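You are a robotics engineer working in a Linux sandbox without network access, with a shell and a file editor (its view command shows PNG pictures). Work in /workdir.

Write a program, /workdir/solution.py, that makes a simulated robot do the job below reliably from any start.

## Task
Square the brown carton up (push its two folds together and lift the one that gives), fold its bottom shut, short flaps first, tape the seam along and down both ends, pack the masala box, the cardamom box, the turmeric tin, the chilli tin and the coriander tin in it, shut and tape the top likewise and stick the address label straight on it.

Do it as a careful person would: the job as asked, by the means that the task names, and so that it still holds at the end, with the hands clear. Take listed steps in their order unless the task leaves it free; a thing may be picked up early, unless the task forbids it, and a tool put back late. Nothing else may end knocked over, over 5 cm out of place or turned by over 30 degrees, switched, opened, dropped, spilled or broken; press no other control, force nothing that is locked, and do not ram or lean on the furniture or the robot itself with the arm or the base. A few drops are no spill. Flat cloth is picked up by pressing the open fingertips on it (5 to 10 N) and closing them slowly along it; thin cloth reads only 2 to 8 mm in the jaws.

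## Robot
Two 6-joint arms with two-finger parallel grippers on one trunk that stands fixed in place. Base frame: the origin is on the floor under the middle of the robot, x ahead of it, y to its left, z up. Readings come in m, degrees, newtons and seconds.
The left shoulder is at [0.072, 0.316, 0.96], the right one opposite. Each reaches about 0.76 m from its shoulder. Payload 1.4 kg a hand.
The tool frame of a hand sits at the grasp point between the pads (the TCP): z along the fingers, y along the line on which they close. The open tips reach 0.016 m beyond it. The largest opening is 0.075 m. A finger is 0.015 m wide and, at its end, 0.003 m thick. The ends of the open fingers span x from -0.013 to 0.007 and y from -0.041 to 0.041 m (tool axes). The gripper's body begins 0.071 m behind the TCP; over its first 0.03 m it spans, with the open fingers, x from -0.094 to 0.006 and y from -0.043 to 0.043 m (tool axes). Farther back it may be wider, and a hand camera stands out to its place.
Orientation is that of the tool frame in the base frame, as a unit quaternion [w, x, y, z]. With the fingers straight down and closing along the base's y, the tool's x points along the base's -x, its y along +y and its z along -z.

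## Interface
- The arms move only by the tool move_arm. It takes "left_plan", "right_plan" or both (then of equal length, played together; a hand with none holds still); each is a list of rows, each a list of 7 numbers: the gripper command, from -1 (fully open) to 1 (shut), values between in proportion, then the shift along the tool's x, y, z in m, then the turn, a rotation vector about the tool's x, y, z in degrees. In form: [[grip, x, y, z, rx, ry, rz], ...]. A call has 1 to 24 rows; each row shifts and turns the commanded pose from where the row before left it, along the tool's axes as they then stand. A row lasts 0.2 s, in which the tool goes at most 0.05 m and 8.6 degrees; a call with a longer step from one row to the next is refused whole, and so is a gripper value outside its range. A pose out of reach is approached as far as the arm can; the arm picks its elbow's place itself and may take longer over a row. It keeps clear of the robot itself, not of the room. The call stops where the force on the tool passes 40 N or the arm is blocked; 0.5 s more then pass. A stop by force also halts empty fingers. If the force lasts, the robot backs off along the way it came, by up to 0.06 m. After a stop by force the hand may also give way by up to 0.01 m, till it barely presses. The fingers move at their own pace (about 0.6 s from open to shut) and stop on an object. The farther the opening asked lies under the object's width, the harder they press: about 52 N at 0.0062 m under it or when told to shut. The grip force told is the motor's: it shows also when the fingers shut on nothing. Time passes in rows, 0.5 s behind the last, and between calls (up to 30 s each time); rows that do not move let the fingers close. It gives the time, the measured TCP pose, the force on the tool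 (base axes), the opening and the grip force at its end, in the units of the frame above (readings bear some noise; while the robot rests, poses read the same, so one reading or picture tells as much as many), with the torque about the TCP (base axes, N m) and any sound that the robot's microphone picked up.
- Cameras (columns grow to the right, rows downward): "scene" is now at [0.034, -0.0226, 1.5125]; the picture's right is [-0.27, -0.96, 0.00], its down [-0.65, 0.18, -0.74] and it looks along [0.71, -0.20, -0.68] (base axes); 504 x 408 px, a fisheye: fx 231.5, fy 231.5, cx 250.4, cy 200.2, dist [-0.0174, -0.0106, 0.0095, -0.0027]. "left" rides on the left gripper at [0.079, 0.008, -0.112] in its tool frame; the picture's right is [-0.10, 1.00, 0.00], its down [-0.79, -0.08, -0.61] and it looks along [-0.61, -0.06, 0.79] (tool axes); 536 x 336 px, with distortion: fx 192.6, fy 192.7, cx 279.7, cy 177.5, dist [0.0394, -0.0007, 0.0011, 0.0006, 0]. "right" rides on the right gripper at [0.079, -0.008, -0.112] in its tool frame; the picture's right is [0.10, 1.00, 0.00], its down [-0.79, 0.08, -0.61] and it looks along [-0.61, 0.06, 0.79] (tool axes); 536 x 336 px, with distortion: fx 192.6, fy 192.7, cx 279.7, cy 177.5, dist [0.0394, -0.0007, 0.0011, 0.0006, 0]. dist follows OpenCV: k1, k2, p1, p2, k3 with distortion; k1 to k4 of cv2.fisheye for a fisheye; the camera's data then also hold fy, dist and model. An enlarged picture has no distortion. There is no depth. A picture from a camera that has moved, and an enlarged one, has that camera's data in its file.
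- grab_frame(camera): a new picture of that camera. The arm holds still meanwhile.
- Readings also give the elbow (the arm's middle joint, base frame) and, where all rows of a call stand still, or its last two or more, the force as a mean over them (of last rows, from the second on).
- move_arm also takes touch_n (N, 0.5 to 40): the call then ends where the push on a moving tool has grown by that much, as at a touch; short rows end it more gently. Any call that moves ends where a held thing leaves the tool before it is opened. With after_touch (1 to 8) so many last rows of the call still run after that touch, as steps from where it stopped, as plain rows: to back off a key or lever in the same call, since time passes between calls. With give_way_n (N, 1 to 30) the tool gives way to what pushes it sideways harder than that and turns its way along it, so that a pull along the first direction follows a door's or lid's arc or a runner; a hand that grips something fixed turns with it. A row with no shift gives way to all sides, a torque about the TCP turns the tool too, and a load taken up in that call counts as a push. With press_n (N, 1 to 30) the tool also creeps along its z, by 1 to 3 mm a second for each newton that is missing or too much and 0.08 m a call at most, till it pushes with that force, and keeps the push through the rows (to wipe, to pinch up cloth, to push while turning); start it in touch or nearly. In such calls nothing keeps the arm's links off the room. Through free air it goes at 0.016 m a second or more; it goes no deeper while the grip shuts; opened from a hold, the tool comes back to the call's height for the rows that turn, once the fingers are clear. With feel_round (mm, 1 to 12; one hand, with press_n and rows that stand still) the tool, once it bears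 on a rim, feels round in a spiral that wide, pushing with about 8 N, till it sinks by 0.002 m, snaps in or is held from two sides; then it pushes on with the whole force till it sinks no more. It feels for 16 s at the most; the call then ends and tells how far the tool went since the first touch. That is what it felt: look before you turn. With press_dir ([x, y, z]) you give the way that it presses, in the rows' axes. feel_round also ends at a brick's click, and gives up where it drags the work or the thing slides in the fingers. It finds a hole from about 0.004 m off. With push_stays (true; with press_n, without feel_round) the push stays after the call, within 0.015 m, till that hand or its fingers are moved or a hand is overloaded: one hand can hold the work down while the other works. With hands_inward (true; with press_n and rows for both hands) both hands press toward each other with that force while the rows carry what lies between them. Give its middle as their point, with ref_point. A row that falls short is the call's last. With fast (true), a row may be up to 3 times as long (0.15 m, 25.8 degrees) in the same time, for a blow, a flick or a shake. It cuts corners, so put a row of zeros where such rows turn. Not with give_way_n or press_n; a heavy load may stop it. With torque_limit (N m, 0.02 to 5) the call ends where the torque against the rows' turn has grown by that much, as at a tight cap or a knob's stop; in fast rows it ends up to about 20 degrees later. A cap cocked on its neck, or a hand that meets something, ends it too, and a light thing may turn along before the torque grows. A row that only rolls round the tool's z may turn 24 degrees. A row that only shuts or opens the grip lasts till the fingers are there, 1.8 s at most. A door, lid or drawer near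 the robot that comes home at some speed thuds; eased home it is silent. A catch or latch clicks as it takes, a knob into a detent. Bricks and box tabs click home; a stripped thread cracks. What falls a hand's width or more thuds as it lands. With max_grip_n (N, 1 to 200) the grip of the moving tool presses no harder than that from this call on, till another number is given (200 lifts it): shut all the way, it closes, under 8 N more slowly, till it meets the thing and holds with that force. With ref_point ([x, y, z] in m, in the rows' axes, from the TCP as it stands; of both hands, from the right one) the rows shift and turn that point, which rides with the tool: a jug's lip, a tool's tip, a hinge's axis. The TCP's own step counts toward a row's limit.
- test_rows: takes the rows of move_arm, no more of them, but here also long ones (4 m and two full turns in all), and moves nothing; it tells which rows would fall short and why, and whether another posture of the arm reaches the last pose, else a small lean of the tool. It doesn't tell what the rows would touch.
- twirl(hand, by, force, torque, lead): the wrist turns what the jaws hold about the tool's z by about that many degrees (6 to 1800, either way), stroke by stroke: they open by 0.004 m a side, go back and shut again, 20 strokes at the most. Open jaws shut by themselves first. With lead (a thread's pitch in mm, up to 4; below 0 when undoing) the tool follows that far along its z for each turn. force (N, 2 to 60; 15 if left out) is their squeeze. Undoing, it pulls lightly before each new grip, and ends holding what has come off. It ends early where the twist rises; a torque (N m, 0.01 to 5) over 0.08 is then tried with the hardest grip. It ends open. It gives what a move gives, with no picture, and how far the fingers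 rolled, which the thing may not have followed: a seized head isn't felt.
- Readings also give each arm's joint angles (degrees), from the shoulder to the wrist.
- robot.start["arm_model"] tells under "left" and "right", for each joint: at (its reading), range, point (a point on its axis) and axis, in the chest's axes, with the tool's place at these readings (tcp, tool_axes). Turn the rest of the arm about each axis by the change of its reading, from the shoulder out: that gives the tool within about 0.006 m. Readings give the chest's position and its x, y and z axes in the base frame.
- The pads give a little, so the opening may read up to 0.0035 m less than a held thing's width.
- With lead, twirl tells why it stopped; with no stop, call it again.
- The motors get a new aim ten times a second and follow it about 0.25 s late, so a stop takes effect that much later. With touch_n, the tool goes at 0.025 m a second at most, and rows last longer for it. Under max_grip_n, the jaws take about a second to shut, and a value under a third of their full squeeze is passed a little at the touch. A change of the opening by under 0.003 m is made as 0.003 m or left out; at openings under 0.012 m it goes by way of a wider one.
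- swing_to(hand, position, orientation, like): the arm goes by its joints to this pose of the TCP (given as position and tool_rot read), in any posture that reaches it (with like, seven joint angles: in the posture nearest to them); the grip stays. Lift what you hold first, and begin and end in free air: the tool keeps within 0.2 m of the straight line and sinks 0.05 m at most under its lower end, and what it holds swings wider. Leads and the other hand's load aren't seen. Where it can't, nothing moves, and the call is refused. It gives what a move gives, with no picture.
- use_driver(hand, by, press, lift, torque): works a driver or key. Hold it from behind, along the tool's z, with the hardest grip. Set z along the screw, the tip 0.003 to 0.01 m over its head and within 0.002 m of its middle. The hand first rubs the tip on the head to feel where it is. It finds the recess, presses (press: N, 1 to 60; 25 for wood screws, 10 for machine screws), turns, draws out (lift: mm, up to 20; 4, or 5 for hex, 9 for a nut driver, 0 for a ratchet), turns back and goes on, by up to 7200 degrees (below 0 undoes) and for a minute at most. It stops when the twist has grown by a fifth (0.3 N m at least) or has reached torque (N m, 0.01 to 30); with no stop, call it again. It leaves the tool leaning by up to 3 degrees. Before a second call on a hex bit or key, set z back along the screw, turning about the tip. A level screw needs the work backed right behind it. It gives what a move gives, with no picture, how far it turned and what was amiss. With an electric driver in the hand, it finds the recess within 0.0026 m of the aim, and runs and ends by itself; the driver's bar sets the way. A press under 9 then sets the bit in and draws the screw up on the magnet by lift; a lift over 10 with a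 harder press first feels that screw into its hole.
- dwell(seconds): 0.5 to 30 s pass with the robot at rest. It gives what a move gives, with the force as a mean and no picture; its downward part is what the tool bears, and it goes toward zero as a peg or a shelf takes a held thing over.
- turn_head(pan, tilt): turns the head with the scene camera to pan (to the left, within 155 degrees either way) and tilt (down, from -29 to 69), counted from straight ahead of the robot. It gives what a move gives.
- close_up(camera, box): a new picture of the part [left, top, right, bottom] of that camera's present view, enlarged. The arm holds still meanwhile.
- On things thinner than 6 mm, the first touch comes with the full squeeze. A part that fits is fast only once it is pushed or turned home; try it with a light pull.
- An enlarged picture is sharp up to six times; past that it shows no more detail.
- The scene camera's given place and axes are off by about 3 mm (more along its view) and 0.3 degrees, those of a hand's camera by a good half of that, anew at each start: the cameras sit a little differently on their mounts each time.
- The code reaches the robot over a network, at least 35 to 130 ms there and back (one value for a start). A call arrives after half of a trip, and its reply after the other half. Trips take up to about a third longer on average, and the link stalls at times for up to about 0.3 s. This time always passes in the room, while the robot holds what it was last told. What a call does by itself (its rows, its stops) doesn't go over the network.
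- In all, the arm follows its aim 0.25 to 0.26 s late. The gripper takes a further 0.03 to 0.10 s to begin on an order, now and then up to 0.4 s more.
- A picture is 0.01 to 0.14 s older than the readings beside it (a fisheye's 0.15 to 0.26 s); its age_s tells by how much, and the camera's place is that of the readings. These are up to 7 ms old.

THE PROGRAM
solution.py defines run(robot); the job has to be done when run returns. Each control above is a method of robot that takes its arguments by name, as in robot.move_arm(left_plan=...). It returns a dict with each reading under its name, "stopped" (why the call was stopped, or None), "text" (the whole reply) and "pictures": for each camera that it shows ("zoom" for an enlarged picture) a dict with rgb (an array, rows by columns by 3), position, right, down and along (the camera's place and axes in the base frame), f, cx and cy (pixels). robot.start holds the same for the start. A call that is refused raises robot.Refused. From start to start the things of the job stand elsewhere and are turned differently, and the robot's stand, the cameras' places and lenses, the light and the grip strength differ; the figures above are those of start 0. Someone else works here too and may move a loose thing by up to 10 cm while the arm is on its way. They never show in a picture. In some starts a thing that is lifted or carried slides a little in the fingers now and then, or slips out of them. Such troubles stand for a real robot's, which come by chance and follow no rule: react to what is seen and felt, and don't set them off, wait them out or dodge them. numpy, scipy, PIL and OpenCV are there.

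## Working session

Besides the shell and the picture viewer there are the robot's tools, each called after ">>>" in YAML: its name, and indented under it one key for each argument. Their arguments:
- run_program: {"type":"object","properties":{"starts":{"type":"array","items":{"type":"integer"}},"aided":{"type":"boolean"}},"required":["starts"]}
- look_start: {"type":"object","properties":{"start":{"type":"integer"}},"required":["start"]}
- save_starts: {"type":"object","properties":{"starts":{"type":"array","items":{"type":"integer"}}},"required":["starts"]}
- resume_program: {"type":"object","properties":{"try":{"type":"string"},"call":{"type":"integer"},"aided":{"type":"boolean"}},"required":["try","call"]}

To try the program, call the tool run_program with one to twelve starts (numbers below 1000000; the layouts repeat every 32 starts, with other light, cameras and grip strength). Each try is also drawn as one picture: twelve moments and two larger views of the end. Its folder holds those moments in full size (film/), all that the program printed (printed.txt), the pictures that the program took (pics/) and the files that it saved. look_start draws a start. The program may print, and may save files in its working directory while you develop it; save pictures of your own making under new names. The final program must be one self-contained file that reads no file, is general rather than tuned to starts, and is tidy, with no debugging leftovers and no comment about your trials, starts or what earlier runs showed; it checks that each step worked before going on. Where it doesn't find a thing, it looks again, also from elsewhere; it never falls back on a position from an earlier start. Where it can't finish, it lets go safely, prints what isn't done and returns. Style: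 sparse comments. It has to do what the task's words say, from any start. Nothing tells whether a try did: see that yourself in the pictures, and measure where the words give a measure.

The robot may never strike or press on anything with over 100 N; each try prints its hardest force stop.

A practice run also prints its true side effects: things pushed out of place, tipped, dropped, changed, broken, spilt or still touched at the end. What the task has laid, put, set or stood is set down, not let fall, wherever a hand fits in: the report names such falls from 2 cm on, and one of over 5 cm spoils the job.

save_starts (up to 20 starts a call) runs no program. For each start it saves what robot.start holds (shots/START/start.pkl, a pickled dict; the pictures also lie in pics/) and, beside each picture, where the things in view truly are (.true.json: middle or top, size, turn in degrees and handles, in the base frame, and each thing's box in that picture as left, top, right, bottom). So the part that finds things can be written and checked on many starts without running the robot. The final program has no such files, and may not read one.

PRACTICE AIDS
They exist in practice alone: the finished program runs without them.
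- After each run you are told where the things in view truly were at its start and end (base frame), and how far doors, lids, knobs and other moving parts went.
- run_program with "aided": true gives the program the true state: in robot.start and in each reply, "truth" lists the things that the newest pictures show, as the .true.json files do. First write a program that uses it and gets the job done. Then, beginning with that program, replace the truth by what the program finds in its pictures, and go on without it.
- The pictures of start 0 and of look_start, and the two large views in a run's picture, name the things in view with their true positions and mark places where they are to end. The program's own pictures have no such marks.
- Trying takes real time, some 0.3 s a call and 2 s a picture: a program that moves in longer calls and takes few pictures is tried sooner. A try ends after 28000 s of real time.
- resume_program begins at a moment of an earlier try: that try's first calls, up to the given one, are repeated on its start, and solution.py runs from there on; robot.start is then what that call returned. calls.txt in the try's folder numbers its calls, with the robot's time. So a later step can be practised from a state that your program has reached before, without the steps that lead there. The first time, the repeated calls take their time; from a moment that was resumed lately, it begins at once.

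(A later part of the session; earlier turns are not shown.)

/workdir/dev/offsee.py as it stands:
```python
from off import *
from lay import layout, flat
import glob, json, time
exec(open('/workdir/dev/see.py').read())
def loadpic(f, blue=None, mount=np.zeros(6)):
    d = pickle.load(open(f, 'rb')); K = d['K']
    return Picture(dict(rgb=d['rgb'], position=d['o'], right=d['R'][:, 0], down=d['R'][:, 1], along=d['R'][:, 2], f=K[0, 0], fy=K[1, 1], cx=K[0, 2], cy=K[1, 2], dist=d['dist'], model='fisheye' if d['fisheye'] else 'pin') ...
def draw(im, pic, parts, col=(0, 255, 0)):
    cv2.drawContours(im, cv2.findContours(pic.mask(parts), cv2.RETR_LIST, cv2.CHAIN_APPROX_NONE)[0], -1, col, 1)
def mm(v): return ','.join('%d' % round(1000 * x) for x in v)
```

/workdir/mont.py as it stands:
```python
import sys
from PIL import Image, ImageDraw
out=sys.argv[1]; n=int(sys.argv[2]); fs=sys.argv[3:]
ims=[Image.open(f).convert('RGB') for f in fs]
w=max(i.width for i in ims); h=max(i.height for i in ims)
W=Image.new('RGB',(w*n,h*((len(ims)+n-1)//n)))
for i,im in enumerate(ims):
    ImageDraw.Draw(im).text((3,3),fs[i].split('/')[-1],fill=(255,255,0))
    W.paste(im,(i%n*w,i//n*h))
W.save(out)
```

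```bash
cd /workdir; ./sm2 158 | cut -c1-900; ls runs/158_start423 | head -80
```

```text
## 158_start420 [t=179.9] STOP 12 (right hand): force at 40 N; UPSET overbend 12 (right hand): force at 40 N; =stick_label@773
## 158_start421 =stick_label@738
## 158_start422 =stick_label@724
## 158_start423 =spread_flaps@374; [t=863.0] heard: thud; UPSET pack_one 13 (left hand): the held thing left the tool; AGAIN the masala box is not in its place in the carton; FAILED pack one of the goods is not to be seen; 
## 158_start424 =stick_label@715
## 158_start425 =spread_flaps@418; UPSET pack_one the turmeric tin has been moved; AGAIN the turmeric tin is not in its place in the carton; =stick_label@742
## 158_start426 =shut_bottom@245; [t=684.3] right hand out of reach, : row 1 (row 1: the arm would meet the other arm; short by 0.006 m and 0.0 degrees); [t=685.0] right hand out of reach, : row 1 (row 1: the arm would meet the other arm; short by 0.008 m and 2.0 degrees); [t=685.8] right hand out of reach, : row 1 (row 1: the arm would meet the other arm; short by 0.01 m and 2.0 degrees); [t=686.6] right hand out of reach, : row 1 (row 1: the arm would meet the other arm; short by 0.01 m and 1.0 degrees); [t=687.3] right hand out of reach, : row 1 (row 1: the arm would meet the other arm; short by 0.009 m and 1.0 degrees); UPSET lay_tape the roller has left the seam; [t=690.3] left hand out of reach, : row 7 (row 7: joint 6 at its end (1 is at the shoulder); short by 0.018 m and 7.0 degree; AGAIN the seam is not taped; [t=825.1] right hand out of reach, : row 1 (row 1: the arm would mee
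## 158_start427 =stick_label@720
## 158_start445 =spread_flaps@406; UPSET pack_one the turmeric tin has been moved; AGAIN the turmeric tin is not in its place in the carton; =stick_label@735
## 158_start446 =stick_label@713
## 158_start450 =stick_label@773
## 158_start469 =spread_flaps@442; [t=1073.8] left hand out of reach, : row 4 (row 4: the arm would meet the robot's body; short by 0.011 m and 0.0 degrees); UPSET pack_one left hand out of reach,; AGAIN the cardamom box is not in its place in the carton; [t=1087.3] left hand out of reach, : row 4 (row 4: the arm would meet the robot's body; short by 0.012 m and 0.0 degrees); UPSET pack_one left hand out of reach,; AGAIN the cardamom box is not in its place in the carton; =stick_label@795
calls.txt
film
film.png
log.txt
mark_027_survey.pkl
mark_092_square.pkl
mark_106_park_gun.pkl
mark_122_stand_tube.pkl
mark_157_crease_flaps.pkl
mark_198_shut_short.pkl
mark_234_shut_bottom.pkl
mark_307_tape_seam.pkl
mark_339_turn_over.pkl
mark_374_spread_flaps.pkl
p001_stages.pkl
p001_stages.png
p002_see_goods.pkl
p002_see_goods.png
p003_see_gun.pkl
p003_see_gun.png
p004_see_feeder.pkl
p004_see_feeder.png
p005_see_flat.pkl
p005_see_flat.png
p006_calibrate.pkl
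p006_calibrate.png
p007_calibrate.pkl
p007_calibrate.png
p008_calibrate.pkl
p008_calibrate.png
p009_see_flat.pkl
p009_see_flat.png
p010_calibrate.pkl
p010_calibrate.png
p011_calibrate.pkl
p011_calibrate.png
p012_calibrate.pkl
p012_calibrate.png
p013_see_flat.pkl
p013_see_flat.png
p014_see_flat.pkl
p014_see_flat.png
p015_pick.pkl
p015_pick.png
p016_pick.pkl
p016_pick.png
p017_see_flat.pkl
p017_see_flat.png
p018_see_tube.pkl
p018_see_tube.png
p019_see_tube.pkl
p019_see_tube.png
p020_see_gun.pkl
p020_see_gun.png
p021_take_gun.pkl
p021_take_gun.png
p022_see_gun.pkl
p022_see_gun.png
p023_see_tube.pkl
p023_see_tube.png
p024_stands.pkl
p024_stands.png
p025_see_box.pkl
p025_see_box.png
p026_see_box.pkl
p026_see_box.png
p027_see_box.pkl
p027_see_box.png
p028_see_box.pkl
p028_see_box.png
p029_see_box.pkl
p029_see_box.png
p030_see_box.pkl
p030_see_box.png
p031_see_box.pkl
p031_see_box.png
p032_see_box.pkl
p032_see_box.png
p033_see_box.pkl
p033_see_box.png
```

```bash
cd /workdir/dev; sed -n 1,330p job.py
```

```text
class Failed(Exception):
    pass


BENCH = (0.435, 0.015, 151.5)
GOODS_LOOKS = (((0.42, 0.33), 100), ((0.35, 0.5), 65), ((0.6, 0.3), 65), ((0.45, 0.05), 80), ((0.55, 0.18), None), ((0.62, 0.1), None))


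class Box:
    """The standing carton: t runs along the seam to the robot's left, n across it away from the robot."""

    def __init__(self, x, y, yaw, rim):
        self.c, self.yaw = vec(x, y, rim), yaw
        self.t = yawed(yaw) @ X
        self.n = np.cross(self.t, Z)

    def at(self, s=0.0, w=0.0, h=0.0):
        return self.c + s * self.t + w * self.n + h * Z

    def local(self, p):
        return (p - self.c) @ np.column_stack([self.t, self.n, Z])

    def walls(self):
        return [(self.at(s * (LENGTH - 0.002), w * (WIDTH - 0.002), -HEIGHT / 2), yawed(self.yaw), vec(LENGTH, WIDTH, HEIGHT))
                for s, w in ((1, 0), (-1, 0), (0, 1), (0, -1))]

    def block(self, above, around=0.0):
        high = self.c[2] + above - TABLE
        return [(self.at(h=above - high / 2), yawed(self.yaw), vec(LENGTH + around, WIDTH + around, high))]


def slab(pose, size, shift=(0, 0, 0)):
    """The block of a thing that stands on the table."""
    return vec(*pose[:2], TABLE + size[2] / 2) + yawed(pose[2]) @ shift, yawed(pose[2]), np.array(size)


def goods_blocks(name, pose):
    size = GOODS[name][0]
    return [slab(pose, size)] if size is PACKET else [slab((*pose[:2], a), size * (0.92, 0.4, 1)) for a in (0, 45, 90, 135)]


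GUN_BLOCKS = np.array([[(0.037, 0.0085, 0.029), (0.112, 0.112, 0.058)], [(0.115, -0.038, 0.029), (0.08, 0.05, 0.058)],
                       [(-0.084, -0.0178, 0.029), (0.14, 0.026, 0.026)]])


def fingertip(arm, tip, R, push=None):
    """Waypoint that puts the shut fingers' tip there, pushing with that force."""
    p = tip - 0.016 * R[:, 2]
    return (*((p, R) if push is None else arm.loaded(p, R, (push, tip))), 1)


class Bench(Body):
    """Knows where things are on the table."""

    def __init__(self, robot):
        super().__init__(robot)
        self.goods, self.blues, self.gun_views, self.misses = {}, {}, [], []
        self.gun = self.label = self.flat = self.box = None

    def rooms(self, arm, Q, gap):
        """What is carried is kept over the table."""
        rooms = super().rooms(arm, Q, gap)
        if arm.put_back:
            p, R, _, _ = arm.chain.fk(np.atleast_2d(Q))
            rooms['brink'] = (p + R @ np.median(arm.load[:, :3], axis=0))[:, 0] - self.edge
        return rooms

    def missed(self, p, R):
        """How often a grasp has just failed at about each of these poses."""
        return sum(((np.linalg.norm(p - at, axis=1) < 0.02) & ((R * Q).sum((1, 2)) > 2.85) for at, Q in self.misses), np.zeros(len(p)))

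    def rest(self, *arms):
        for a in arms or (self.L, self.R):
            p = vec(0.0, 0.54, 0.96) if a is self.L else vec(0.0, -0.5, 1.0) if len(a.load) else vec(0.0, -0.44, 0.96)
            if np.linalg.norm(a.p - p) > 0.04:
                self.travel({a: (p, down(105 * a.side))})

    def get_clear(self, a):
        a.resync()
        ways = (Z,) if len(a.load) else (Z - a.R[:, 2], Z)
        places = np.array([a.p] + [a.p + d * way for d in (0.04, 0.08, 0.12) for way in ways])
        leant = np.array([a.leant(p, a.R) for p in places])
        k = np.argmax(np.minimum(self.room(a, a.chain.ik(places, leant)[0], a.gap), 0.02))
        if k:
            self.go(a, places[k], leant[k], step=0.02, strict=False)

    def set_down_here(self, a):
        a.resync()
        with suppress(Upset):
            self.go(a, lifted(a.p, TABLE + 0.02), step=0.005, touch_n=12)
        a.let_go()
        self.go(a, grip=opening(a.gap + 0.025))
        self.get_clear(a)

    def back_off(self):
        """Takes the hands clear; what they carry goes back where it came from."""
        arms = sorted((self.L, self.R), key=lambda a: len(a.load))
        for a in arms:
            a.resync()
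        self.move({a: [(None, None, a.grip if len(a.load) else min(a.grip, opening(a.gap + 0.025)))] for a in arms}, strict=False)
        for a in arms:
            for _ in range(3):
                with suppress(Upset):
                    self.get_clear(a)
                    if a.put_back:
                        a.put_back()
                    if not len(a.load):
                        self.rest(a)
                    break
            if a.put_back:
                self.set_down_here(a)

    def persist(self, step, *args, review=lambda: False):
        """Repeats a step that is upset, unless the review then finds it done."""
        for left in (3, 2, 1, 0):
            try:
                return step(*args)
            except Upset as trouble:
                print('UPSET', step.__name__, args[:1], trouble)  #D
                self.back_off()
                if review():
                    return None
                if not left:
                    raise Failed(str(trouble))

    def attempt(self, step, *args):
        """Runs a step whose outcome is then looked at."""
        try:
            step(*args)
            self.rest()
        except Upset as trouble:
            print('UPSET', getattr(step, 'func', step).__name__, trouble)  #D
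            self.back_off()

    def until(self, done, failure, step, *args, tries=5):
        for _ in range(tries):
            self.attempt(step, *args)
            if done():
                return
            print('AGAIN', failure)  #D
        raise Failed(failure)

    def without_arms(self, pic, spare=0.008):
        for a in (self.L, self.R):
            centres, radii = a.balls(a.q, a.gap, loaded=False)
            pic.cover(centres[0], radii + spare)
        return pic

    def look(self, at, half=80):
        """An enlarged picture from the head."""
        u = np.clip(self.whole.project(at), half, np.array(self.whole.rgb.shape[1::-1]) - half)
        reply = self.robot.close_up(camera='scene', box=[float(v) for v in (*(u - half), *(u + half))])
        pic = self.without_arms(Picture(reply['pictures']['zoom'], self.whole.blue, self.mount))
        shot(self, pic, reply)  #D
        return pic

    def glance(self, arm, blue=None):
        reply = self.robot.grab_frame(camera=arm.name)
        frame = reply['pictures'][arm.name]
        place, axes = arm.truly(frame['position'], np.column_stack([frame[k] for k in AXES]))
        pic = Picture({**frame, 'position': place, **dict(zip(AXES, axes.T))}, blue, like=self.blues.get(arm.name))
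        shot(self, pic, reply)  #D
        return pic

    def peer(self, at):
        """A picture from the left hand, for what the carton hides from the head."""
        p = vec(at[0] - 0.17, at[1] + 0.12, 0.98)
        self.persist(self.travel, {self.L: (p, self.L.leant(p, down(-35)), -1)})
        self.go(self.L, rest=2)
        return self.without_arms(self.glance(self.L), 0.002)

    def on_table(self, p):
        x, low, high = self.card
        return self.edge - 0.02 < p[0] < (x - 0.01 if low - 0.02 < p[1] < high + 0.02 else 0.85) and self.ends[0] < p[1] < self.ends[1]

    def note_card(self, x, low, high):
        self.card = x, low, high
        self.blocks['card'] = [(vec(x - 0.006, (low + high) / 2, TABLE) + rot(Y, 26) @ (0.06, 0, 0.15), rot(Y, 26), vec(0.12, high - low, 0.3))]

    def card_in(self, pic):
        middle, axes, size = self.blocks['card'][0]
        return pic.mask([middle + CORNERS * (size + 0.01) @ axes.T])

    def survey(self):
        self.blocks['unseen'] = [slab((0.6, 0, 0), (0.8, 1.5, 0.09)), slab((0.8, 0, 0), (0.3, 0.6, 0.3)), slab((0.3, -0.72, 0), (1.5, 0.2, 1))]
        self.take(self.robot.turn_head(pan=0, tilt=58))
        self.persist(self.rest)
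        frame = self.robot.grab_frame(camera='scene')['pictures']['scene']
        self.mount = find_mount(self.without_arms(Picture(frame)))
        self.whole = Picture(frame, mount=self.mount)
        shot(self, self.whole)  #D
        self.edge, *self.ends, (x, low, high) = find_table(self.whole)
        del self.blocks['unseen']
        self.note_card(x, low, high)
        upright = self.whole.mask([CORNERS * (0.08, high - low, 0.3) + (x + 0.05, (low + high) / 2, TABLE + 0.15)])
        self.drawings = cv2.dilate(upright & (self.whole.card() > 0.1), np.ones((3, 3), np.uint8))
        self.blocks['wall'] = [slab((0.3, self.ends[0] - 0.12, 0), (1.5, 0.2, 1))]
        print('table', round(self.edge, 3), np.round(self.ends, 3), np.round(self.card, 3), (1000 * self.mount).round(1))  #D
        self.see_goods(*GOODS)
        self.see_gun()
        self.see_feeder()
        self.see_flat()
        self.gun_home = self.gun
        for arm in (self.L, self.R):
            self.persist(self.calibrate, arm, [0.0, 0.06, -0.04, 0.1])

    def calibrate(self, arm, nearer):
        """Looks at the flat carton through the hand's camera to learn where the hand truly is."""
        flat, views = self.flat, []
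        out = lifted(flat, 0) - arm.chain.base
        p = arm.chain.base + unit(out) * (min(0.37, np.linalg.norm(out) - 0.04) - nearer.pop(0)) + 0.98 * Z
        for roll in (85, 0, -85):
            self.travel({arm: (p, arm.leant(p, tool(lifted(flat, TABLE) - p, -out) @ yawed(-roll * arm.side) @ rot(Y, 12)))}, rest=2)
            views.append((arm.q, self.glance(arm)))
        self.rest(arm)
        self.see_flat()
        zeros = find_zeros(copy(arm), views, flat)
        if zeros is None or np.abs((self.flat - flat) * (1, 1, 0.003)).max() > 0.004:
            raise Upset(f'the {arm.name} camera does not make out the flat carton')
        self.blues[arm.name] = views[1][1].blue
        arm.rezero(zeros)
        arm.read(self.last)
        arm.cp, arm.cR = arm.sent = arm.truly(*arm.sent)

    def search(self, what, places, find):
        """Looks at one place after the other till find makes something of the picture."""
        for at, half in places:
            self.picture = self.look(vec(*at, TABLE + 0.03), half) if half else self.peer(at)
            if (found := find(self.picture)) is not None:
                return found
            for a in (self.L, self.R):
                if not len(a.load) and self.room(a, a.q, a.gap)[0] > 0.01:
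                    self.persist(self.rest, a)
        raise Failed(f'{what} is not to be seen')

    def note(self, name, pose):
        self.goods[name], self.blocks[name] = pose, goods_blocks(name, pose)

    def see_goods(self, *names):
        missing = list(names)

        def find(pic, overturned=False):
            pic.table = np.maximum(pic.table, self.card_in(pic) & (pic.sat < 0.3))
            for name in list(missing):
                if (pose := find_goods(pic, name, lambda p: self.on_table(p) and p[1] > -0.12, overturned)) is not None:
                    err(self, name, pose)  #D
                    self.note(name, pose)
                    if pose[3]: print('POSTURE', name, pose[2:].round())  #D
                    missing.remove(name)
            return None if missing else True

        try:
            self.search('one of the goods', GOODS_LOOKS, find)
        except Failed:
            self.search('one of the goods', GOODS_LOOKS[:4], partial(find, overturned=True))

    def note_gun(self, pose):
        p, G = gun_frame(pose)
        self.gun, self.blocks['gun'] = pose, [(p + G @ middle, G, size) for middle, size in GUN_BLOCKS]

    def see_gun(self):
        def find(pic):
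            pose = find_fallen_gun([pic, *self.gun_views])
            return find_gun(pic, self.on_table) if pose is None or gun_frame(pose)[1][2, 2] > 0.95 and pose[5] < 0.05 else pose

        self.note_gun(self.search('the tape gun', (((0.45, -0.27), 85), ((0.45, -0.1), 125)), find))
        p, G = gun_frame(self.gun)
        self.note_card(self.card[0] - 1.1 * min(outside(p + GUN_HULL @ G.T, *self.blocks['card'][0]).min(), 0), *self.card[1:])
        gunseen(self)  #D

    def see_feeder(self):
        seen = self.search('the label', (((0.42, -0.42), 80), ((0.45, -0.35), 115)),
                           lambda pic: find_label(pic, lambda p: self.on_table(p) and p[1] < -0.1))
        self.label = seen if self.label is None else vec(*seen[:2], self.label[2] + wrap(seen[2] - self.label[2], 180))
        self.blocks['feeder'] = [slab(self.label, (0.12, 0.118, 0.075), (0.026, 0, 0)), slab(self.label, (0.114, 0.076, 0.075))]
        err(self, 'address label', self.label)  #D

    def see_flat(self):
        self.flat = self.search('the flat carton', (((0.42, 0.04), 85), ((0.45, 0.04), 115)), lambda pic: find_flat(pic, self.on_table))
        self.tube = vec(*self.flat, 2)
        self.blocks['carton'] = [slab(self.flat, (0.253, 0.37, 0.012))]
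        err(self, 'flat', self.flat)  #D


GRASP_Z = TABLE + 0.028


class Handler(Bench):
    """Picks up and sets down the packets and tins with the left hand."""

    def best_pose(self, p, R, cost, gap, ignore, clear=0.012):
        """Index of the cheapest of these left-hand poses that is in reach, also from above, and has room."""
        L = self.L
        (q, margin), (above, margin_above) = L.chain.ik(p, R), L.chain.ik(p + 0.055 * Z, R)
        ok = np.flatnonzero(np.minimum(margin, margin_above) > 4)
        cost = cost + np.abs(q[:, 5]) * 0.6 + 3 * self.missed(p, R)
        ok = ok[np.argsort(cost[ok])][:400]
        if len(ok):
            room, by_carton = (np.min([self.room(L, k[ok], gap, ignore=('table', soft, *ignore)) for k in (q, above)], axis=0) for soft in ('carton', ''))
            if room.max() > 0:
                return ok[np.argmin(cost[ok] + 300 * (np.maximum(clear - room, 0) - np.minimum(by_carton, 0)) + 50 * (room < 0))]

    def grasp(self, name, pitches, rolls=(0,), gap=0.075):
        """Orientation in which to take it, and its turn against the hand; None if there is none."""
        pose = self.goods[name]
        p = vec(*pose[:2], GRASP_Z)
        if GOODS[name][0] is TIN and pose[3] != LYING:
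            yaws = [(heading(p - self.L.chain.base) + a, 0) for a in range(-90, 91, 15)]
        else:
            yaws = [(pose[2] + k + a, abs(a) / 7) for k in range(0, 360, 90 if pose[3] == LYING else 180) for a in (0, -11, 11, -22, 22)]
        ways = [(yawed(y) @ rot(Y, -a) @ rot(X, r) @ down(), c + abs(a - pitches[0]) / 10 + (a < 0) + abs(r) / 4, a)
                for y, c in yaws for a in pitches for r in rolls]
        R, cost, pitch = (np.array(v) for v in zip(*ways))
        k = self.best_pose(np.tile(p, (len(R), 1)), R, cost, gap, (name,))
        return None if k is None else (R[k], pitch[k])

    def any_grasp(self, name):
        return self.grasp(name, sorted(range(-32, 60, 8), key=abs), (0, -12, 12, -20, 20))

    def pick(self, name, way):
        L, pose = self.L, self.goods[name]
        aim, (R, pitch) = vec(*pose[:2], GRASP_Z), way
        self.misses.append((aim, R))
        self.travel({L: (aim + 0.055 * Z, R, -1)})
        self.settle(L, within=0.004)
        off, turned = find_goods_near(self.glance(L), name, pose) or (Z * (pose[3] != LYING), 0)
        across = unit(R[:, 1] * (1, 1, 0))
        print('hover', name, pitch, round(1000 * off @ across), round(1000 * np.linalg.norm(off)), round(turned))  #D
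```

```bash
cd /workdir; ls runs/158_start423/*.png | tail -22; tail -25 runs/158_start423/log.txt | cut -c1-250; grep -n '^table' runs/158_start423/log.txt; head -5 runs/158_start423/printed.txt
```

```text
runs/158_start423/p039_see_box.png
runs/158_start423/p040_in_hand.png
runs/158_start423/p041_in_hand.png
runs/158_start423/p042_in_hand.png
runs/158_start423/p043_see_box.png
runs/158_start423/p044_turn_over.png
runs/158_start423/p045_turn_over.png
runs/158_start423/p046_see_box.png
runs/158_start423/p047_see_goods.png
runs/158_start423/p048_pick.png
runs/158_start423/p049_see_box.png
runs/158_start423/p050_see_goods.png
runs/158_start423/p051_see_goods.png
runs/158_start423/p052_see_goods.png
runs/158_start423/p053_see_goods.png
runs/158_start423/p054_peer.png
runs/158_start423/p055_peer.png
runs/158_start423/p056_see_goods.png
runs/158_start423/p057_see_goods.png
runs/158_start423/p058_see_goods.png
runs/158_start423/p059_see_goods.png
runs/158_start423/p060_stages.png
   T: bbf=90 brown carton 479,87,792/-30/90 btf=-83 fbf=90 ftf=-81
   reached l t808 360,52,910 e -3,2,3 F 0,0,2 gap 0.0
   reached r t808 492,-45,906 e -4,-5,-1 F -1,0,2 gap 0.0
   spread l t812 301,84,878 e 16,-13,16 F 2,-1,5 gap 0.0
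   spread r t812 571,-79,866 e 3,9,6 F -5,0,4 gap 0.0
   T: brown carton 471,91,792/-31/90 btf=-42 lbf=94 ltf=-56 rbf=94 rtf=-79
   T: brown carton 470,91,792/-31/90 btf=-42 ftf=-41 lbf=94 ltf=-26 rtf=-38
   T: bbf=90 brown carton 480,82,792/-30/90 btf=-42 fbf=90 ltf=-26 rbf=94 rtf=-38
   reached l t824 359,53,905 e -4,3,-1 F 0,0,2 gap 0.0
   spread l t829 287,95,872 e 2,-2,0 F 0,1,3 gap 0.0
   spread r t829 523,-56,839 e 3,-1,4 F -5,-1,1 gap 0.0
   T: bbf=90 brown carton 477,85,792/-30/90 btf=-42 ltf=-76 rbf=94 rtf=-38
seen box 440,16 150,0,-39,-30,-40,-43 err 0,-2 0.0 90
== spread_flaps @374 t=846 cpu=73
slot masala box -57,-33 1000
hover masala box 20 0 2 -1
   grip l t858 547,412,767 e 2,1,-1 F -1,0,1 gap 46.7
   [t=863.0] heard: thud
   [t=863.0] STOP stopped in row 13 (left hand): the held thing left the tool
UPSET pack_one stopped in row 13 (left hand): the held thing left the tool; the commanded pose is now the measured one
seen box 440,16 150,0,-40,-28,-43,-43 err 0,-2 -0.0 90
AGAIN the masala box is not in its place in the carton
slot masala box -57,-33 1000
FAILED pack one of the goods is not to be seen
   T: brown carton 478,85,792/-30/90
1:table 0.233 [-0.696  0.7  ] [ 0.692 -0.216  0.22 ] [-6.3  2.3  3.8  3.5 -0.7 -0.4]
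FAILED pack one of the goods is not to be seen
```

```bash
cd /workdir/dev; sed -n 330,420p job.py; grep -n "^def \|^class " see.py
```

```text
        print('hover', name, pitch, round(1000 * off @ across), round(1000 * np.linalg.norm(off)), round(turned))  #D
        if abs(off @ across) > 0.02 or np.linalg.norm(off) > 0.03 or abs(turned) > 15 + abs(pitch) / 3:
            raise Upset(f'the {name} has been moved')
        self.seize(name, aim + across * (off @ across), R)

    def seize(self, name, aim, R, strict=True):
        L, pose = self.L, self.goods[name]
        self.go(L, aim, step=0.014, touch_n=24, strict=strict)
        self.go(L, grip=1, max_grip_n=25)
        st(self, 'grip', L)  #D
        if not 0.03 < L.gap < 0.068:
            raise Upset(f'the {name} was missed')
        del self.blocks[name], self.misses[:]
        L.load, L.put_back = np.array([[x, 0, 0.004, 0.026] for x in (-0.02, 0.02)]), lambda: self.lay(name, pose, aim, R)
        self.go(L, aim + 0.045 * Z, step=0.025)

    def put(self, p, gap=0.075, **options):
        L = self.L
        self.go(L, p + 0.008 * Z, step=0.014, **options)
        self.go(L, p - np.clip(L.p[2] - L.cp[2], -0.004, 0.008) * Z, step=0.008)
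        st(self, 'put', L)  #D
        L.let_go()
        self.go(L, grip=opening(gap))

    def lay(self, name, pose, p, R):
        self.travel({self.L: (p + 0.045 * Z, R)})
        self.settle(self.L, within=0.004)
        self.put(p - 0.001 * Z, touch_n=24)
        self.note(name, pose)
        self.go(self.L, p + 0.06 * Z)

    def set_aside(self, name, zones):
        """Moves it to a free place near the left arm that lies in none of the zones."""
        L = self.L
        old = self.goods[name]
        way = self.any_grasp(name)
        if way is None:
            raise Failed(f'the {name} is out of reach')
        spots = np.array([(x, y, GRASP_Z) for x in np.arange(self.edge + 0.045, 0.6, 0.015) for y in np.arange(0.3, self.ends[1] - 0.05, 0.015)])
        size = 0.03 if GOODS[name][0] is TIN else 0.045
        spots = spots[np.min([outside(spots, *k) for k in zones], axis=0) > size + 0.012]
        spare = np.min([np.full(len(spots), 1.0)] + [outside(spots, *k) for n in self.goods if n != name for k in self.blocks[n]], axis=0) - size
        reach = np.linalg.norm((spots - L.chain.base)[:, :2], axis=1)
        cost = 100 * np.maximum(0.04 - spare, 0) + 40 * np.maximum(reach - (0.44 if size < 0.04 else 0.5), 0) + 1e3 * (spare < 0.008)
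        cost += 3 * np.linalg.norm(spots[:, :2] - old[:2], axis=1) + 40 * np.maximum(0.27 - reach, 0)
        ahead = heading(np.cross(way[0][:, 1], Z))
        ways = [(spots[k], yawed((y := heading(spots[k] - L.chain.base) + a) - ahead) @ way[0], cost[k] + 3 * (abs(a) > 40), y)
                for k in np.argsort(cost)[:70] for a in (0, -20, 20, -40, 40, -80, 80)]
        p, R, cost, yaw = (np.array(v) for v in zip(*ways))
        if (k := self.best_pose(p, R, cost, 0.075, (name,))) is None:
            raise Failed(f'there is no free place for the {name}')
        self.pick(name, way)
        self.lay(name, vec(*p[k, :2], yaw[k] * (size > 0.04), UPRIGHT), p[k], R[k])

    def clear(self, zones):
        for _ in range(12):
            inside = [n for n, pose in self.goods.items() if min(outside(goods_shape(n, pose)[0], *k).min() for k in zones) < -0.004]
            if not inside:
                return
            try:
                self.set_aside(min(inside, key=lambda n: (self.any_grasp(n) is None, -self.goods[n][1])), zones)
            except Upset as trouble:
                print('UPSET', trouble)  #D
                self.back_off()
                self.see_goods(*self.goods)
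        raise Failed('the goods could not be moved out of the way')


BENCH_ZONES = [slab((0.41, 0.035, 0), (0.42, 0.47, 0.2)), slab((0.7, 0, 0), (0.3, 0.38, 0.2))]


class Squarer(Handler):
    """Makes a standing tube of the flat carton."""

    def flat_goal(self):
        """Where the right hand has room at the fold."""
        x = max(0.385, self.edge + 0.08)
        for y in np.arange(0, 0.16, 0.01):
            q, _ = self.R.chain.ik(vec(x + 0.01, y - 0.21, TABLE + 0.018), rot(X, -4) @ down())
            if self.room(self.R, q, 0, ignore=('table', 'carton', *GOODS))[0] > 0.016:
                break
        return vec(x, y, 0)

    def flat_zones(self):
        goal = self.flat_goal()
        way = [self.flat + (goal - self.flat) * (min(2 * s, 1), min(2 * s, 1), s) for s in np.linspace(0, 1, 9)]
        return [*BENCH_ZONES, slab(goal, (0.15, 0.16, 0.2), (0.04, 0.25, 0)), slab(goal, (0.29, 0.49, 0.2), (0, 0.025, 0)),
                *(slab(pose, (0.28, 0.4, 0.2)) for pose in way)]

    def slide_flat(self):
        """Draws the flat carton in front of the robot, under a fingertip of each hand."""
14:def placed(parts, pose, z=TABLE):
19:def summit(worth, guesses, steps, rounds=5, keep=1):
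40:class Picture(View):
131:def find_mount(pic):
151:def find_table(pic):
173:def goods_shape(name, pose, base=TABLE):
179:def goods_colour(pic, name):
189:def bare_metal(pic):
194:def with_tilt(pic, own, pose):
204:def find_goods(pic, name, where, overturned=False):
217:def find_goods_near(pic, name, pose):
230:def find_held(pic, name, near, base):
242:def find_packed(pic, name, box, rim, overturned):
269:def gun_frame(pose):
277:def find_gun(pic, where, guesses=None):
288:def gun_scores(pic):
294:def gun_masks(pic, pose):
303:def find_fallen_gun(pics, guesses=None):
322:def gun_red(pic):
326:def find_grip(pic, p, R, grip):
342:def find_label(pic, where):
358:def find_flat(pic, where):
374:def find_outline(pic, at, out, span):
384:def find_zeros(arm, views, flat):
408:def tube_shape(pose):
416:def carton_places(pic, score, z, near):
420:def find_tube(pic, near):
428:def box_shape(pose, rim):
440:def carton_score(pic):
444:def upended_shape(pose):
449:def find_upended(pic, near):
456:def find_box(pic, near, rim, flaps, span=45):
468:def flaps_raised(pic, pose, rim):
475:def tape_along(pic, pose, rim):
483:def evenly_lit(pic, parts):
488:def find_label_near(pic, near):
501:def label_shape(edge, yaw):
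508:def paper(pic):
514:def find_held_label(pic, edge, yaw):
526:def find_stuck_label(pic, near, z):
```

```bash
cd /workdir/runs/158_start423; python3 /workdir/mont.py /tmp/m.png 2 p052_see_goods.png p053_see_goods.png p054_peer.png p055_peer.png; sed -n 14,130p /workdir/dev/see.py; sed -n 173,230p /workdir/dev/see.py
```

```text
def placed(parts, pose, z=TABLE):
    """Point sets of a thing's convex parts, taken from its own frame to the pose x, y, yaw."""
    return [p @ yawed(pose[2]).T + (pose[0], pose[1], z) for p in parts]


def summit(worth, guesses, steps, rounds=5, keep=1):
    """Climbs from the best few guesses, in steps that are halved each round."""
    moves = np.diag(steps)[np.array(steps) > 0]
    moves = [*moves, *(0.7 * (a + s * b) for i, a in enumerate(moves[:4]) for b in moves[:i] for s in (-1, 1))]

    def climb(best, x, size):
        for _ in range(12):
            before = best
            for d in (s * size * m for m in moves for s in (-1, 1)):
                if (g := worth(x + d)) > best:
                    best, x = g, x + d
            if best == before:
                break
        return best, x

    found = [(worth(g), g) for g in np.array(guesses, float)]
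    for k in range(rounds):
        found = [climb(*f, 0.5 ** k) for f in sorted(found, key=lambda f: -f[0])[:max(keep // 4 ** k, 1)]]
    return found[0][1]


class Picture(View):
    """A view whose colours are balanced on the table's blue."""

    def __init__(self, pic, blue=None, mount=np.zeros(6), like=None):
        super().__init__(pic)
        self.o, self.R = self.o + mount[:3], Rot.from_rotvec(mount[3:]).as_matrix() @ self.R
        self.blue = self.table_colour(like) if blue is None else blue
        rgb = (cv2.GaussianBlur(self.rgb, (0, 0), 0.7) * (BLUE / self.blue)).astype(np.float32)
        self.hue, self.sat, self.val = cv2.split(cv2.cvtColor(rgb / 255, cv2.COLOR_RGB2HSV))
        r, g, b = cv2.split(np.log(rgb + 4))
        self.warm = r - b
        tint = np.log(BLUE + 4)
        off = np.hypot(r - b - tint[0] + tint[2], 1.5 * (g - b - tint[1] + tint[2]))
        self.table = (np.clip(1.9 - off / 0.11, 0, 1) * (self.val > 0.14)).astype(np.float32)
        self.free = np.ones(self.val.shape, np.float32)

    def cover(self, centres, radii):
        """Leaves out of all fits what these balls hide."""
        for c, r in zip(centres, radii):
            if (c - self.o) @ self.R[:, 2] > 0.02:
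                rim = self.project(c + 2 * r * (RING[::2] * (1, 1, 0)) @ tool(c - self.o, self.R[:, 1]).T)
                cv2.fillConvexPoly(self.free, np.clip(rim, -5000, 5000).astype(np.int32), 0)

    def ignore(self, other, mask):
        """Leaves out of all fits what the mask marks in another picture from the same place."""
        h, w = self.free.shape
        uv = other.project(self.o + self.rays(np.stack(np.meshgrid(np.arange(0, w, 3), np.arange(0, h, 3)), -1) + 1))
        self.free *= 1 - cv2.resize(cv2.remap(mask.astype(np.float32), uv.astype(np.float32), None, cv2.INTER_LINEAR), (w, h))
        return self

    def table_colour(self, like):
        h, w = self.rgb.shape[:2]
        u = self.project([(x, y, TABLE) for x in np.arange(0.33, 0.86, 0.01) for y in np.arange(-0.58, 0.62, 0.01)
                          if (vec(x, y, TABLE) - self.o) @ self.R[:, 2] > 0.05]).astype(int)
        u = u[(u >= 0).all(1) & (u < (w, h)).all(1)]
        seen = cv2.blur(self.rgb, (3, 3))[u[:, 1], u[:, 0]] + 1.0
        seen = seen[seen[:, 1] > 0.7 * np.median(seen[:, 1])]
        cold = seen[:, 2] / seen[:, 0]
        blue = np.median(seen[cold > 0.9 * np.percentile(cold, 80)], 0)
        return blue if like is None or np.ptp(np.log(blue / like)) < 0.15 else like

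    def coloured(self, low, high, sat):
        return ((self.hue - low) % 360 < high - low) & (self.sat > sat) & (self.val > 0.13)

    def smoothed(self, mask, how, size):
        """The mask, opened or closed by a disc of that size on the table."""
        disc = cv2.getStructuringElement(cv2.MORPH_ELLIPSE, (int(size * self.K[0, 0] / (self.o[2] - TABLE)) | 1,) * 2)
        return cv2.morphologyEx(mask.astype(np.uint8), how, disc) > 0

    def card(self):
        """Speaks for cardboard (1) or for bare table (-1) at each pixel."""
        return (np.clip(self.warm / 0.12 - 1, 0, 1) * self.coloured(18, 65, 0.1) - self.table).astype(np.float32)

    def paint(self, image, part, value):
        cv2.fillConvexPoly(image, cv2.convexHull(np.clip(self.project(part) * 16, -1e5, 1e5).astype(np.int32)), value, shift=4)

    def mask(self, parts):
        mask = np.zeros(self.rgb.shape[:2], np.uint8)
        for part in parts:
            self.paint(mask, part, 1)
        return mask

    def total(self, score, parts):
        mask = self.mask(parts)
        return cv2.mean(score, mask)[0] * cv2.countNonZero(mask)

    def share(self, score, parts):
        return cv2.mean(score.astype(np.float32), self.mask(parts) & (self.free > 0))[0]

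    def fit(self, score, shape, *search):
        """The parameters whose outline takes in the most score."""
        score = score.astype(np.float32) * self.free
        return summit(lambda x: self.total(score, shape(x)), *search)

    def blobs(self, mask, z, join=5):
        """Area in square metres and place of each patch of the mask, if it lies level at height z; the largest first."""
        grown = cv2.dilate(mask.astype(np.uint8), np.ones((join, join), np.uint8))
        count, index = cv2.connectedComponents(grown)
        found = []
        for k in np.flatnonzero(np.bincount(index[mask], minlength=count) > 12):
            uv = np.argwhere((index == k) & mask)[:, ::-1]
            p = self.on_plane(uv.mean(0), z)
            if self.rays(uv.mean(0))[2] < 0:
                d = p - self.o
                found.append((len(uv) * (d @ self.R[:, 2]) ** 3 / self.K[0, 0] ** 2 / -d[2], p))
        return sorted(found, key=lambda k: -k[0])


PLATE = (0.156, -0.0745, 0.412, -0.409, 0.89)


def goods_shape(name, pose, base=TABLE):
    """Outline at x, y, yaw and tilt. Of a lying tin only the printed band counts, as its ends mirror the table."""
    size = GOODS[name][0]
    return placed([BAND if LYING in pose[3:] else ((RING if size is TIN else CORNERS) + Z / 2) * size], pose, base)


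def goods_colour(pic, name):
    """Where its colour shows, where that cannot be shaded cardboard, and what speaks for or against it at each pixel."""
    own = pic.coloured(*GOODS[name][1:])
    sure = own & ~(pic.coloured(24, 39, 0) & (pic.sat < 0.66))
    if GOODS[name][0] is TIN:
        own = sure = pic.smoothed(sure, cv2.MORPH_CLOSE, 0.013)
    foreign = np.any([pic.coloured(23, 48, 0.3) & (pic.sat < 0.62), *(pic.coloured(*kind[1:]) for kind in GOODS.values())], axis=0)
    return own, sure, np.where(own, 1.3 + 0.7 * sure, 0.7 * (pic.val > 0.3) - 1.4 * pic.table - 1.2 * foreign)


def bare_metal(pic):
    """Where the bottom of an overturned tin may show."""
    return pic.smoothed((pic.sat < 0.09) & (pic.val > 0.2) & (pic.free > 0), cv2.MORPH_OPEN, 0.018)


def with_tilt(pic, own, pose):
    """A tin's pose, with the way that it rests."""
    if pic.share(bare_metal(pic), placed([LID], pose)) > 0.6:
        return vec(*pose, OVERTURNED)
    score = (2.0 * own - 1) * pic.free
    lid = pic.fit(score, partial(placed, [LID]), [pose], (0.004, 0.004, 0), 2)
    band = pic.fit(score, partial(placed, [BAND]), [(*pose[:2], a) for a in range(0, 180, 30)], (0.005, 0.005, 10), 3, 2)
    return vec(*band, LYING) if pic.total(score, placed([BAND], band)) > 1.3 * pic.total(score, placed([LID], lid)) else vec(*pose, UPRIGHT)


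def find_goods(pic, name, where, overturned=False):
    """Pose of a packet or tin that rests on the table at a place that where accepts."""
    (own, _, score), packet = goods_colour(pic, name), GOODS[name][0] is PACKET
    (shows, least, most), found = (bare_metal(pic), 0.0013, 0.003) if overturned and not packet else (own, 0.0002, 0.009), []
    for p in [p for area, p in pic.blobs(shows, TABLE + 0.025, 9) if least < area < most and where(p)][:4]:
        guesses = [(*p[:2], a) for a in (range(0, 180, 15) if packet else [0])]
        pose = pic.fit(score, lambda x: goods_shape(name, x), guesses, (0.008, 0.008, 10 * packet))
        found.append((pic.share(score, goods_shape(name, pose)), pose))
    fits, pose = max(found, key=lambda k: k[0], default=(0, None))
    if fits > 0.45:
        return vec(*pose, UPRIGHT) if packet else with_tilt(pic, own, pose)


def find_goods_near(pic, name, pose):
    """How far it is from where it should be, across the line of sight, and how far it is turned."""
    score = goods_colour(pic, name)[2]
    across = tool(lifted(pose, TABLE + 0.02) - pic.o, pic.R[:, 0])[:, :2]

    def shape(x):
        return [goods_shape(name, pose + (0, 0, x[2], 0))[0] + across @ x[:2]]

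    x = pic.fit(score, shape, [(a, b, 0) for a in (-0.015, 0, 0.015) for b in (-0.015, 0, 0.015)], (0.006, 0.006, 6 * (GOODS[name][0] is PACKET)), 4)
    if DEBUG: print(name, x.round(3), round(pic.share(score, shape(x)), 2))  #D
    return (across @ x[:2], x[2]) if pic.share(score, shape(x)) > 0.45 else None


def find_held(pic, name, near, base):
```

View /tmp/m.png

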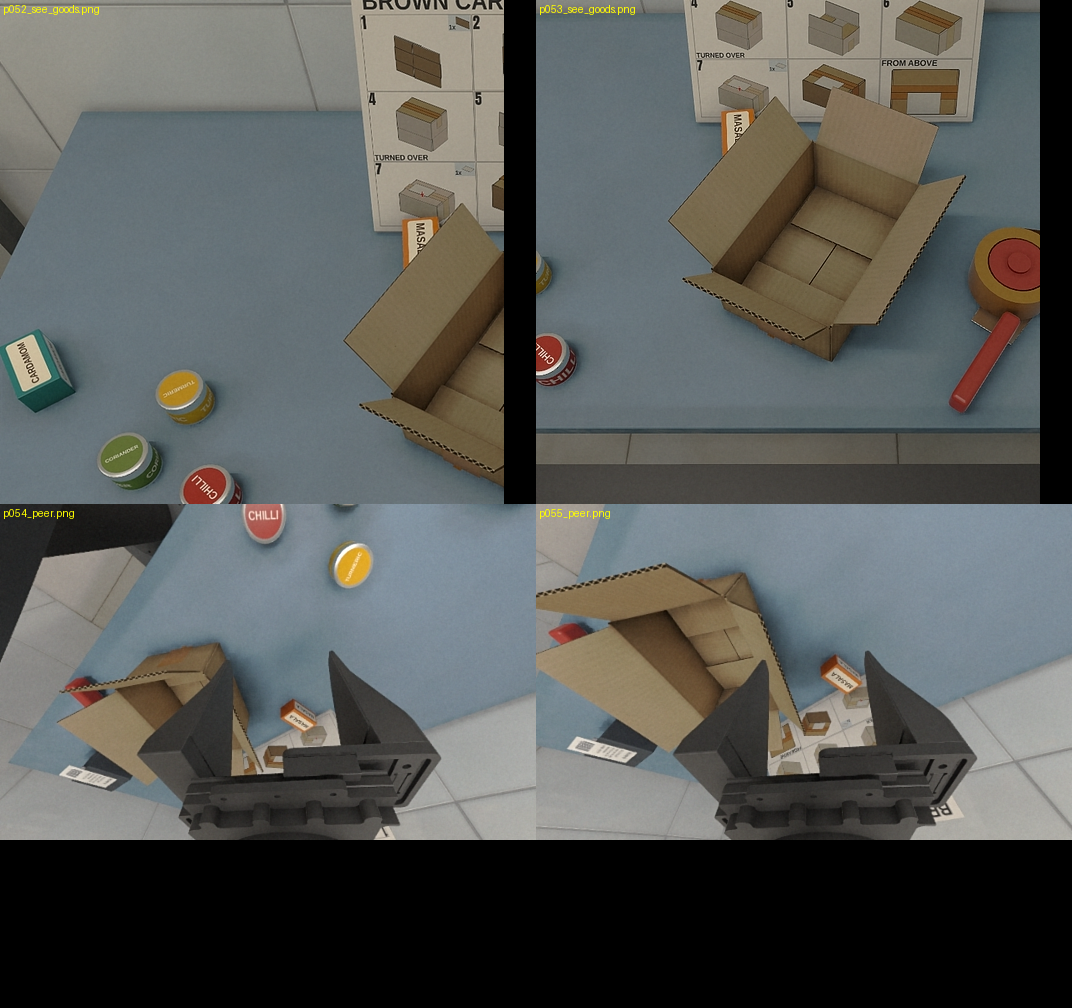

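```bash
cd /workdir/dev; cat t102.py; cat t28.py | head -40; cat offjob.py | head -40
```

```text
from t28 import *
for f in sorted(glob.glob('/workdir/runs/155_start413/p*_see_feeder.png')):
    pic = load(f[:-4]); print(f[-20:], find_label(pic, lambda p: p[1] < -0.1 and p[0] > 0.15 and p[1] > -0.6))
from offjob import *
from PIL import Image
def load(f):
    d = pickle.load(open(f + '.pkl', 'rb')); K = d['K']
    p = Picture(dict(rgb=np.array(Image.open(f + '.png')), position=d['o'], right=d['R'][:, 0], down=d['R'][:, 1], along=d['R'][:, 2], f=K[0, 0], fy=K[1, 1], cx=K[0, 2], cy=K[1, 2], dist=d['dist'], model='fisheye' if d['fisheye'] else 'pin'), d['blue'])
    p.free = np.unpackbits(d['free'])[:p.free.size].reshape(p.free.shape).astype(np.float32); p.truth = d['truth']
    return p
if __name__ == '__main__':
  ims = []
  for f in sorted(glob.glob('/workdir/runs/068*/p*_see_box.png')):
    whole = load(f.rsplit('/', 1)[0] + '/p001_stages'); pic = load(f[:-4])
    x, low, high = find_table(whole)[3]
    m = whole.mask([CORNERS * (0.12, high - low, 0.3) + (x + 0.06, (low + high) / 2, TABLE + 0.15)]) & (whole.card() > 0.1)
    m[whole.on_plane(np.stack(np.meshgrid(np.arange(504), np.arange(408)), -1), TABLE)[..., 0] < x] = 0
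    pic.ignore(whole, cv2.dilate(m, np.ones((3, 3), np.uint8)))
    t0 = time.time(); pose = find_box(pic, vec(*BENCH), UPSIDE_RIM, (0, 0, 0, 0)); print(f, pose, time.time() - t0)
    im = (pic.rgb * (0.5 + 0.5 * pic.free[..., None])).astype(np.uint8)
    if pose is not None: draw(im, pic, box_shape(pose, UPSIDE_RIM))
    ims.append(im)
  Image.fromarray(np.hstack(ims)).save('/tmp/a.png')
from offsee import *
exec(open('/workdir/dev/job.py').read())
def job(f):
    m = pickle.load(open(f, 'rb'))
    class Rb: start = S
    b = (globals().get('Job') or Folder)(Rb); b.__dict__.update({k: v for k, v in m[2].items() if k != 'whole'})
    if 'box' in m[2]: b.box = Box(*m[2]['box'])
    b.L.q = b.L.chain.ik(vec(0, 0.54, 0.96), down(105))[0]; b.R.q = b.R.chain.ik(vec(0, -0.44, 0.96), down(-105))[0]
    return b
def rooms(b, a, p, Rm, gap):
    q, m = a.chain.ik(p, Rm); c, r = a.balls(q, gap)
    out = {n: min((float((d := outside(c[0], *k) - r).min().round(3)), int(d.argmin()) - len(r)) for k in ks) for n, ks in b.blocks.items()}
    return round(float(m)), {n: v for n, v in out.items() if v[0] < 0.025}
```

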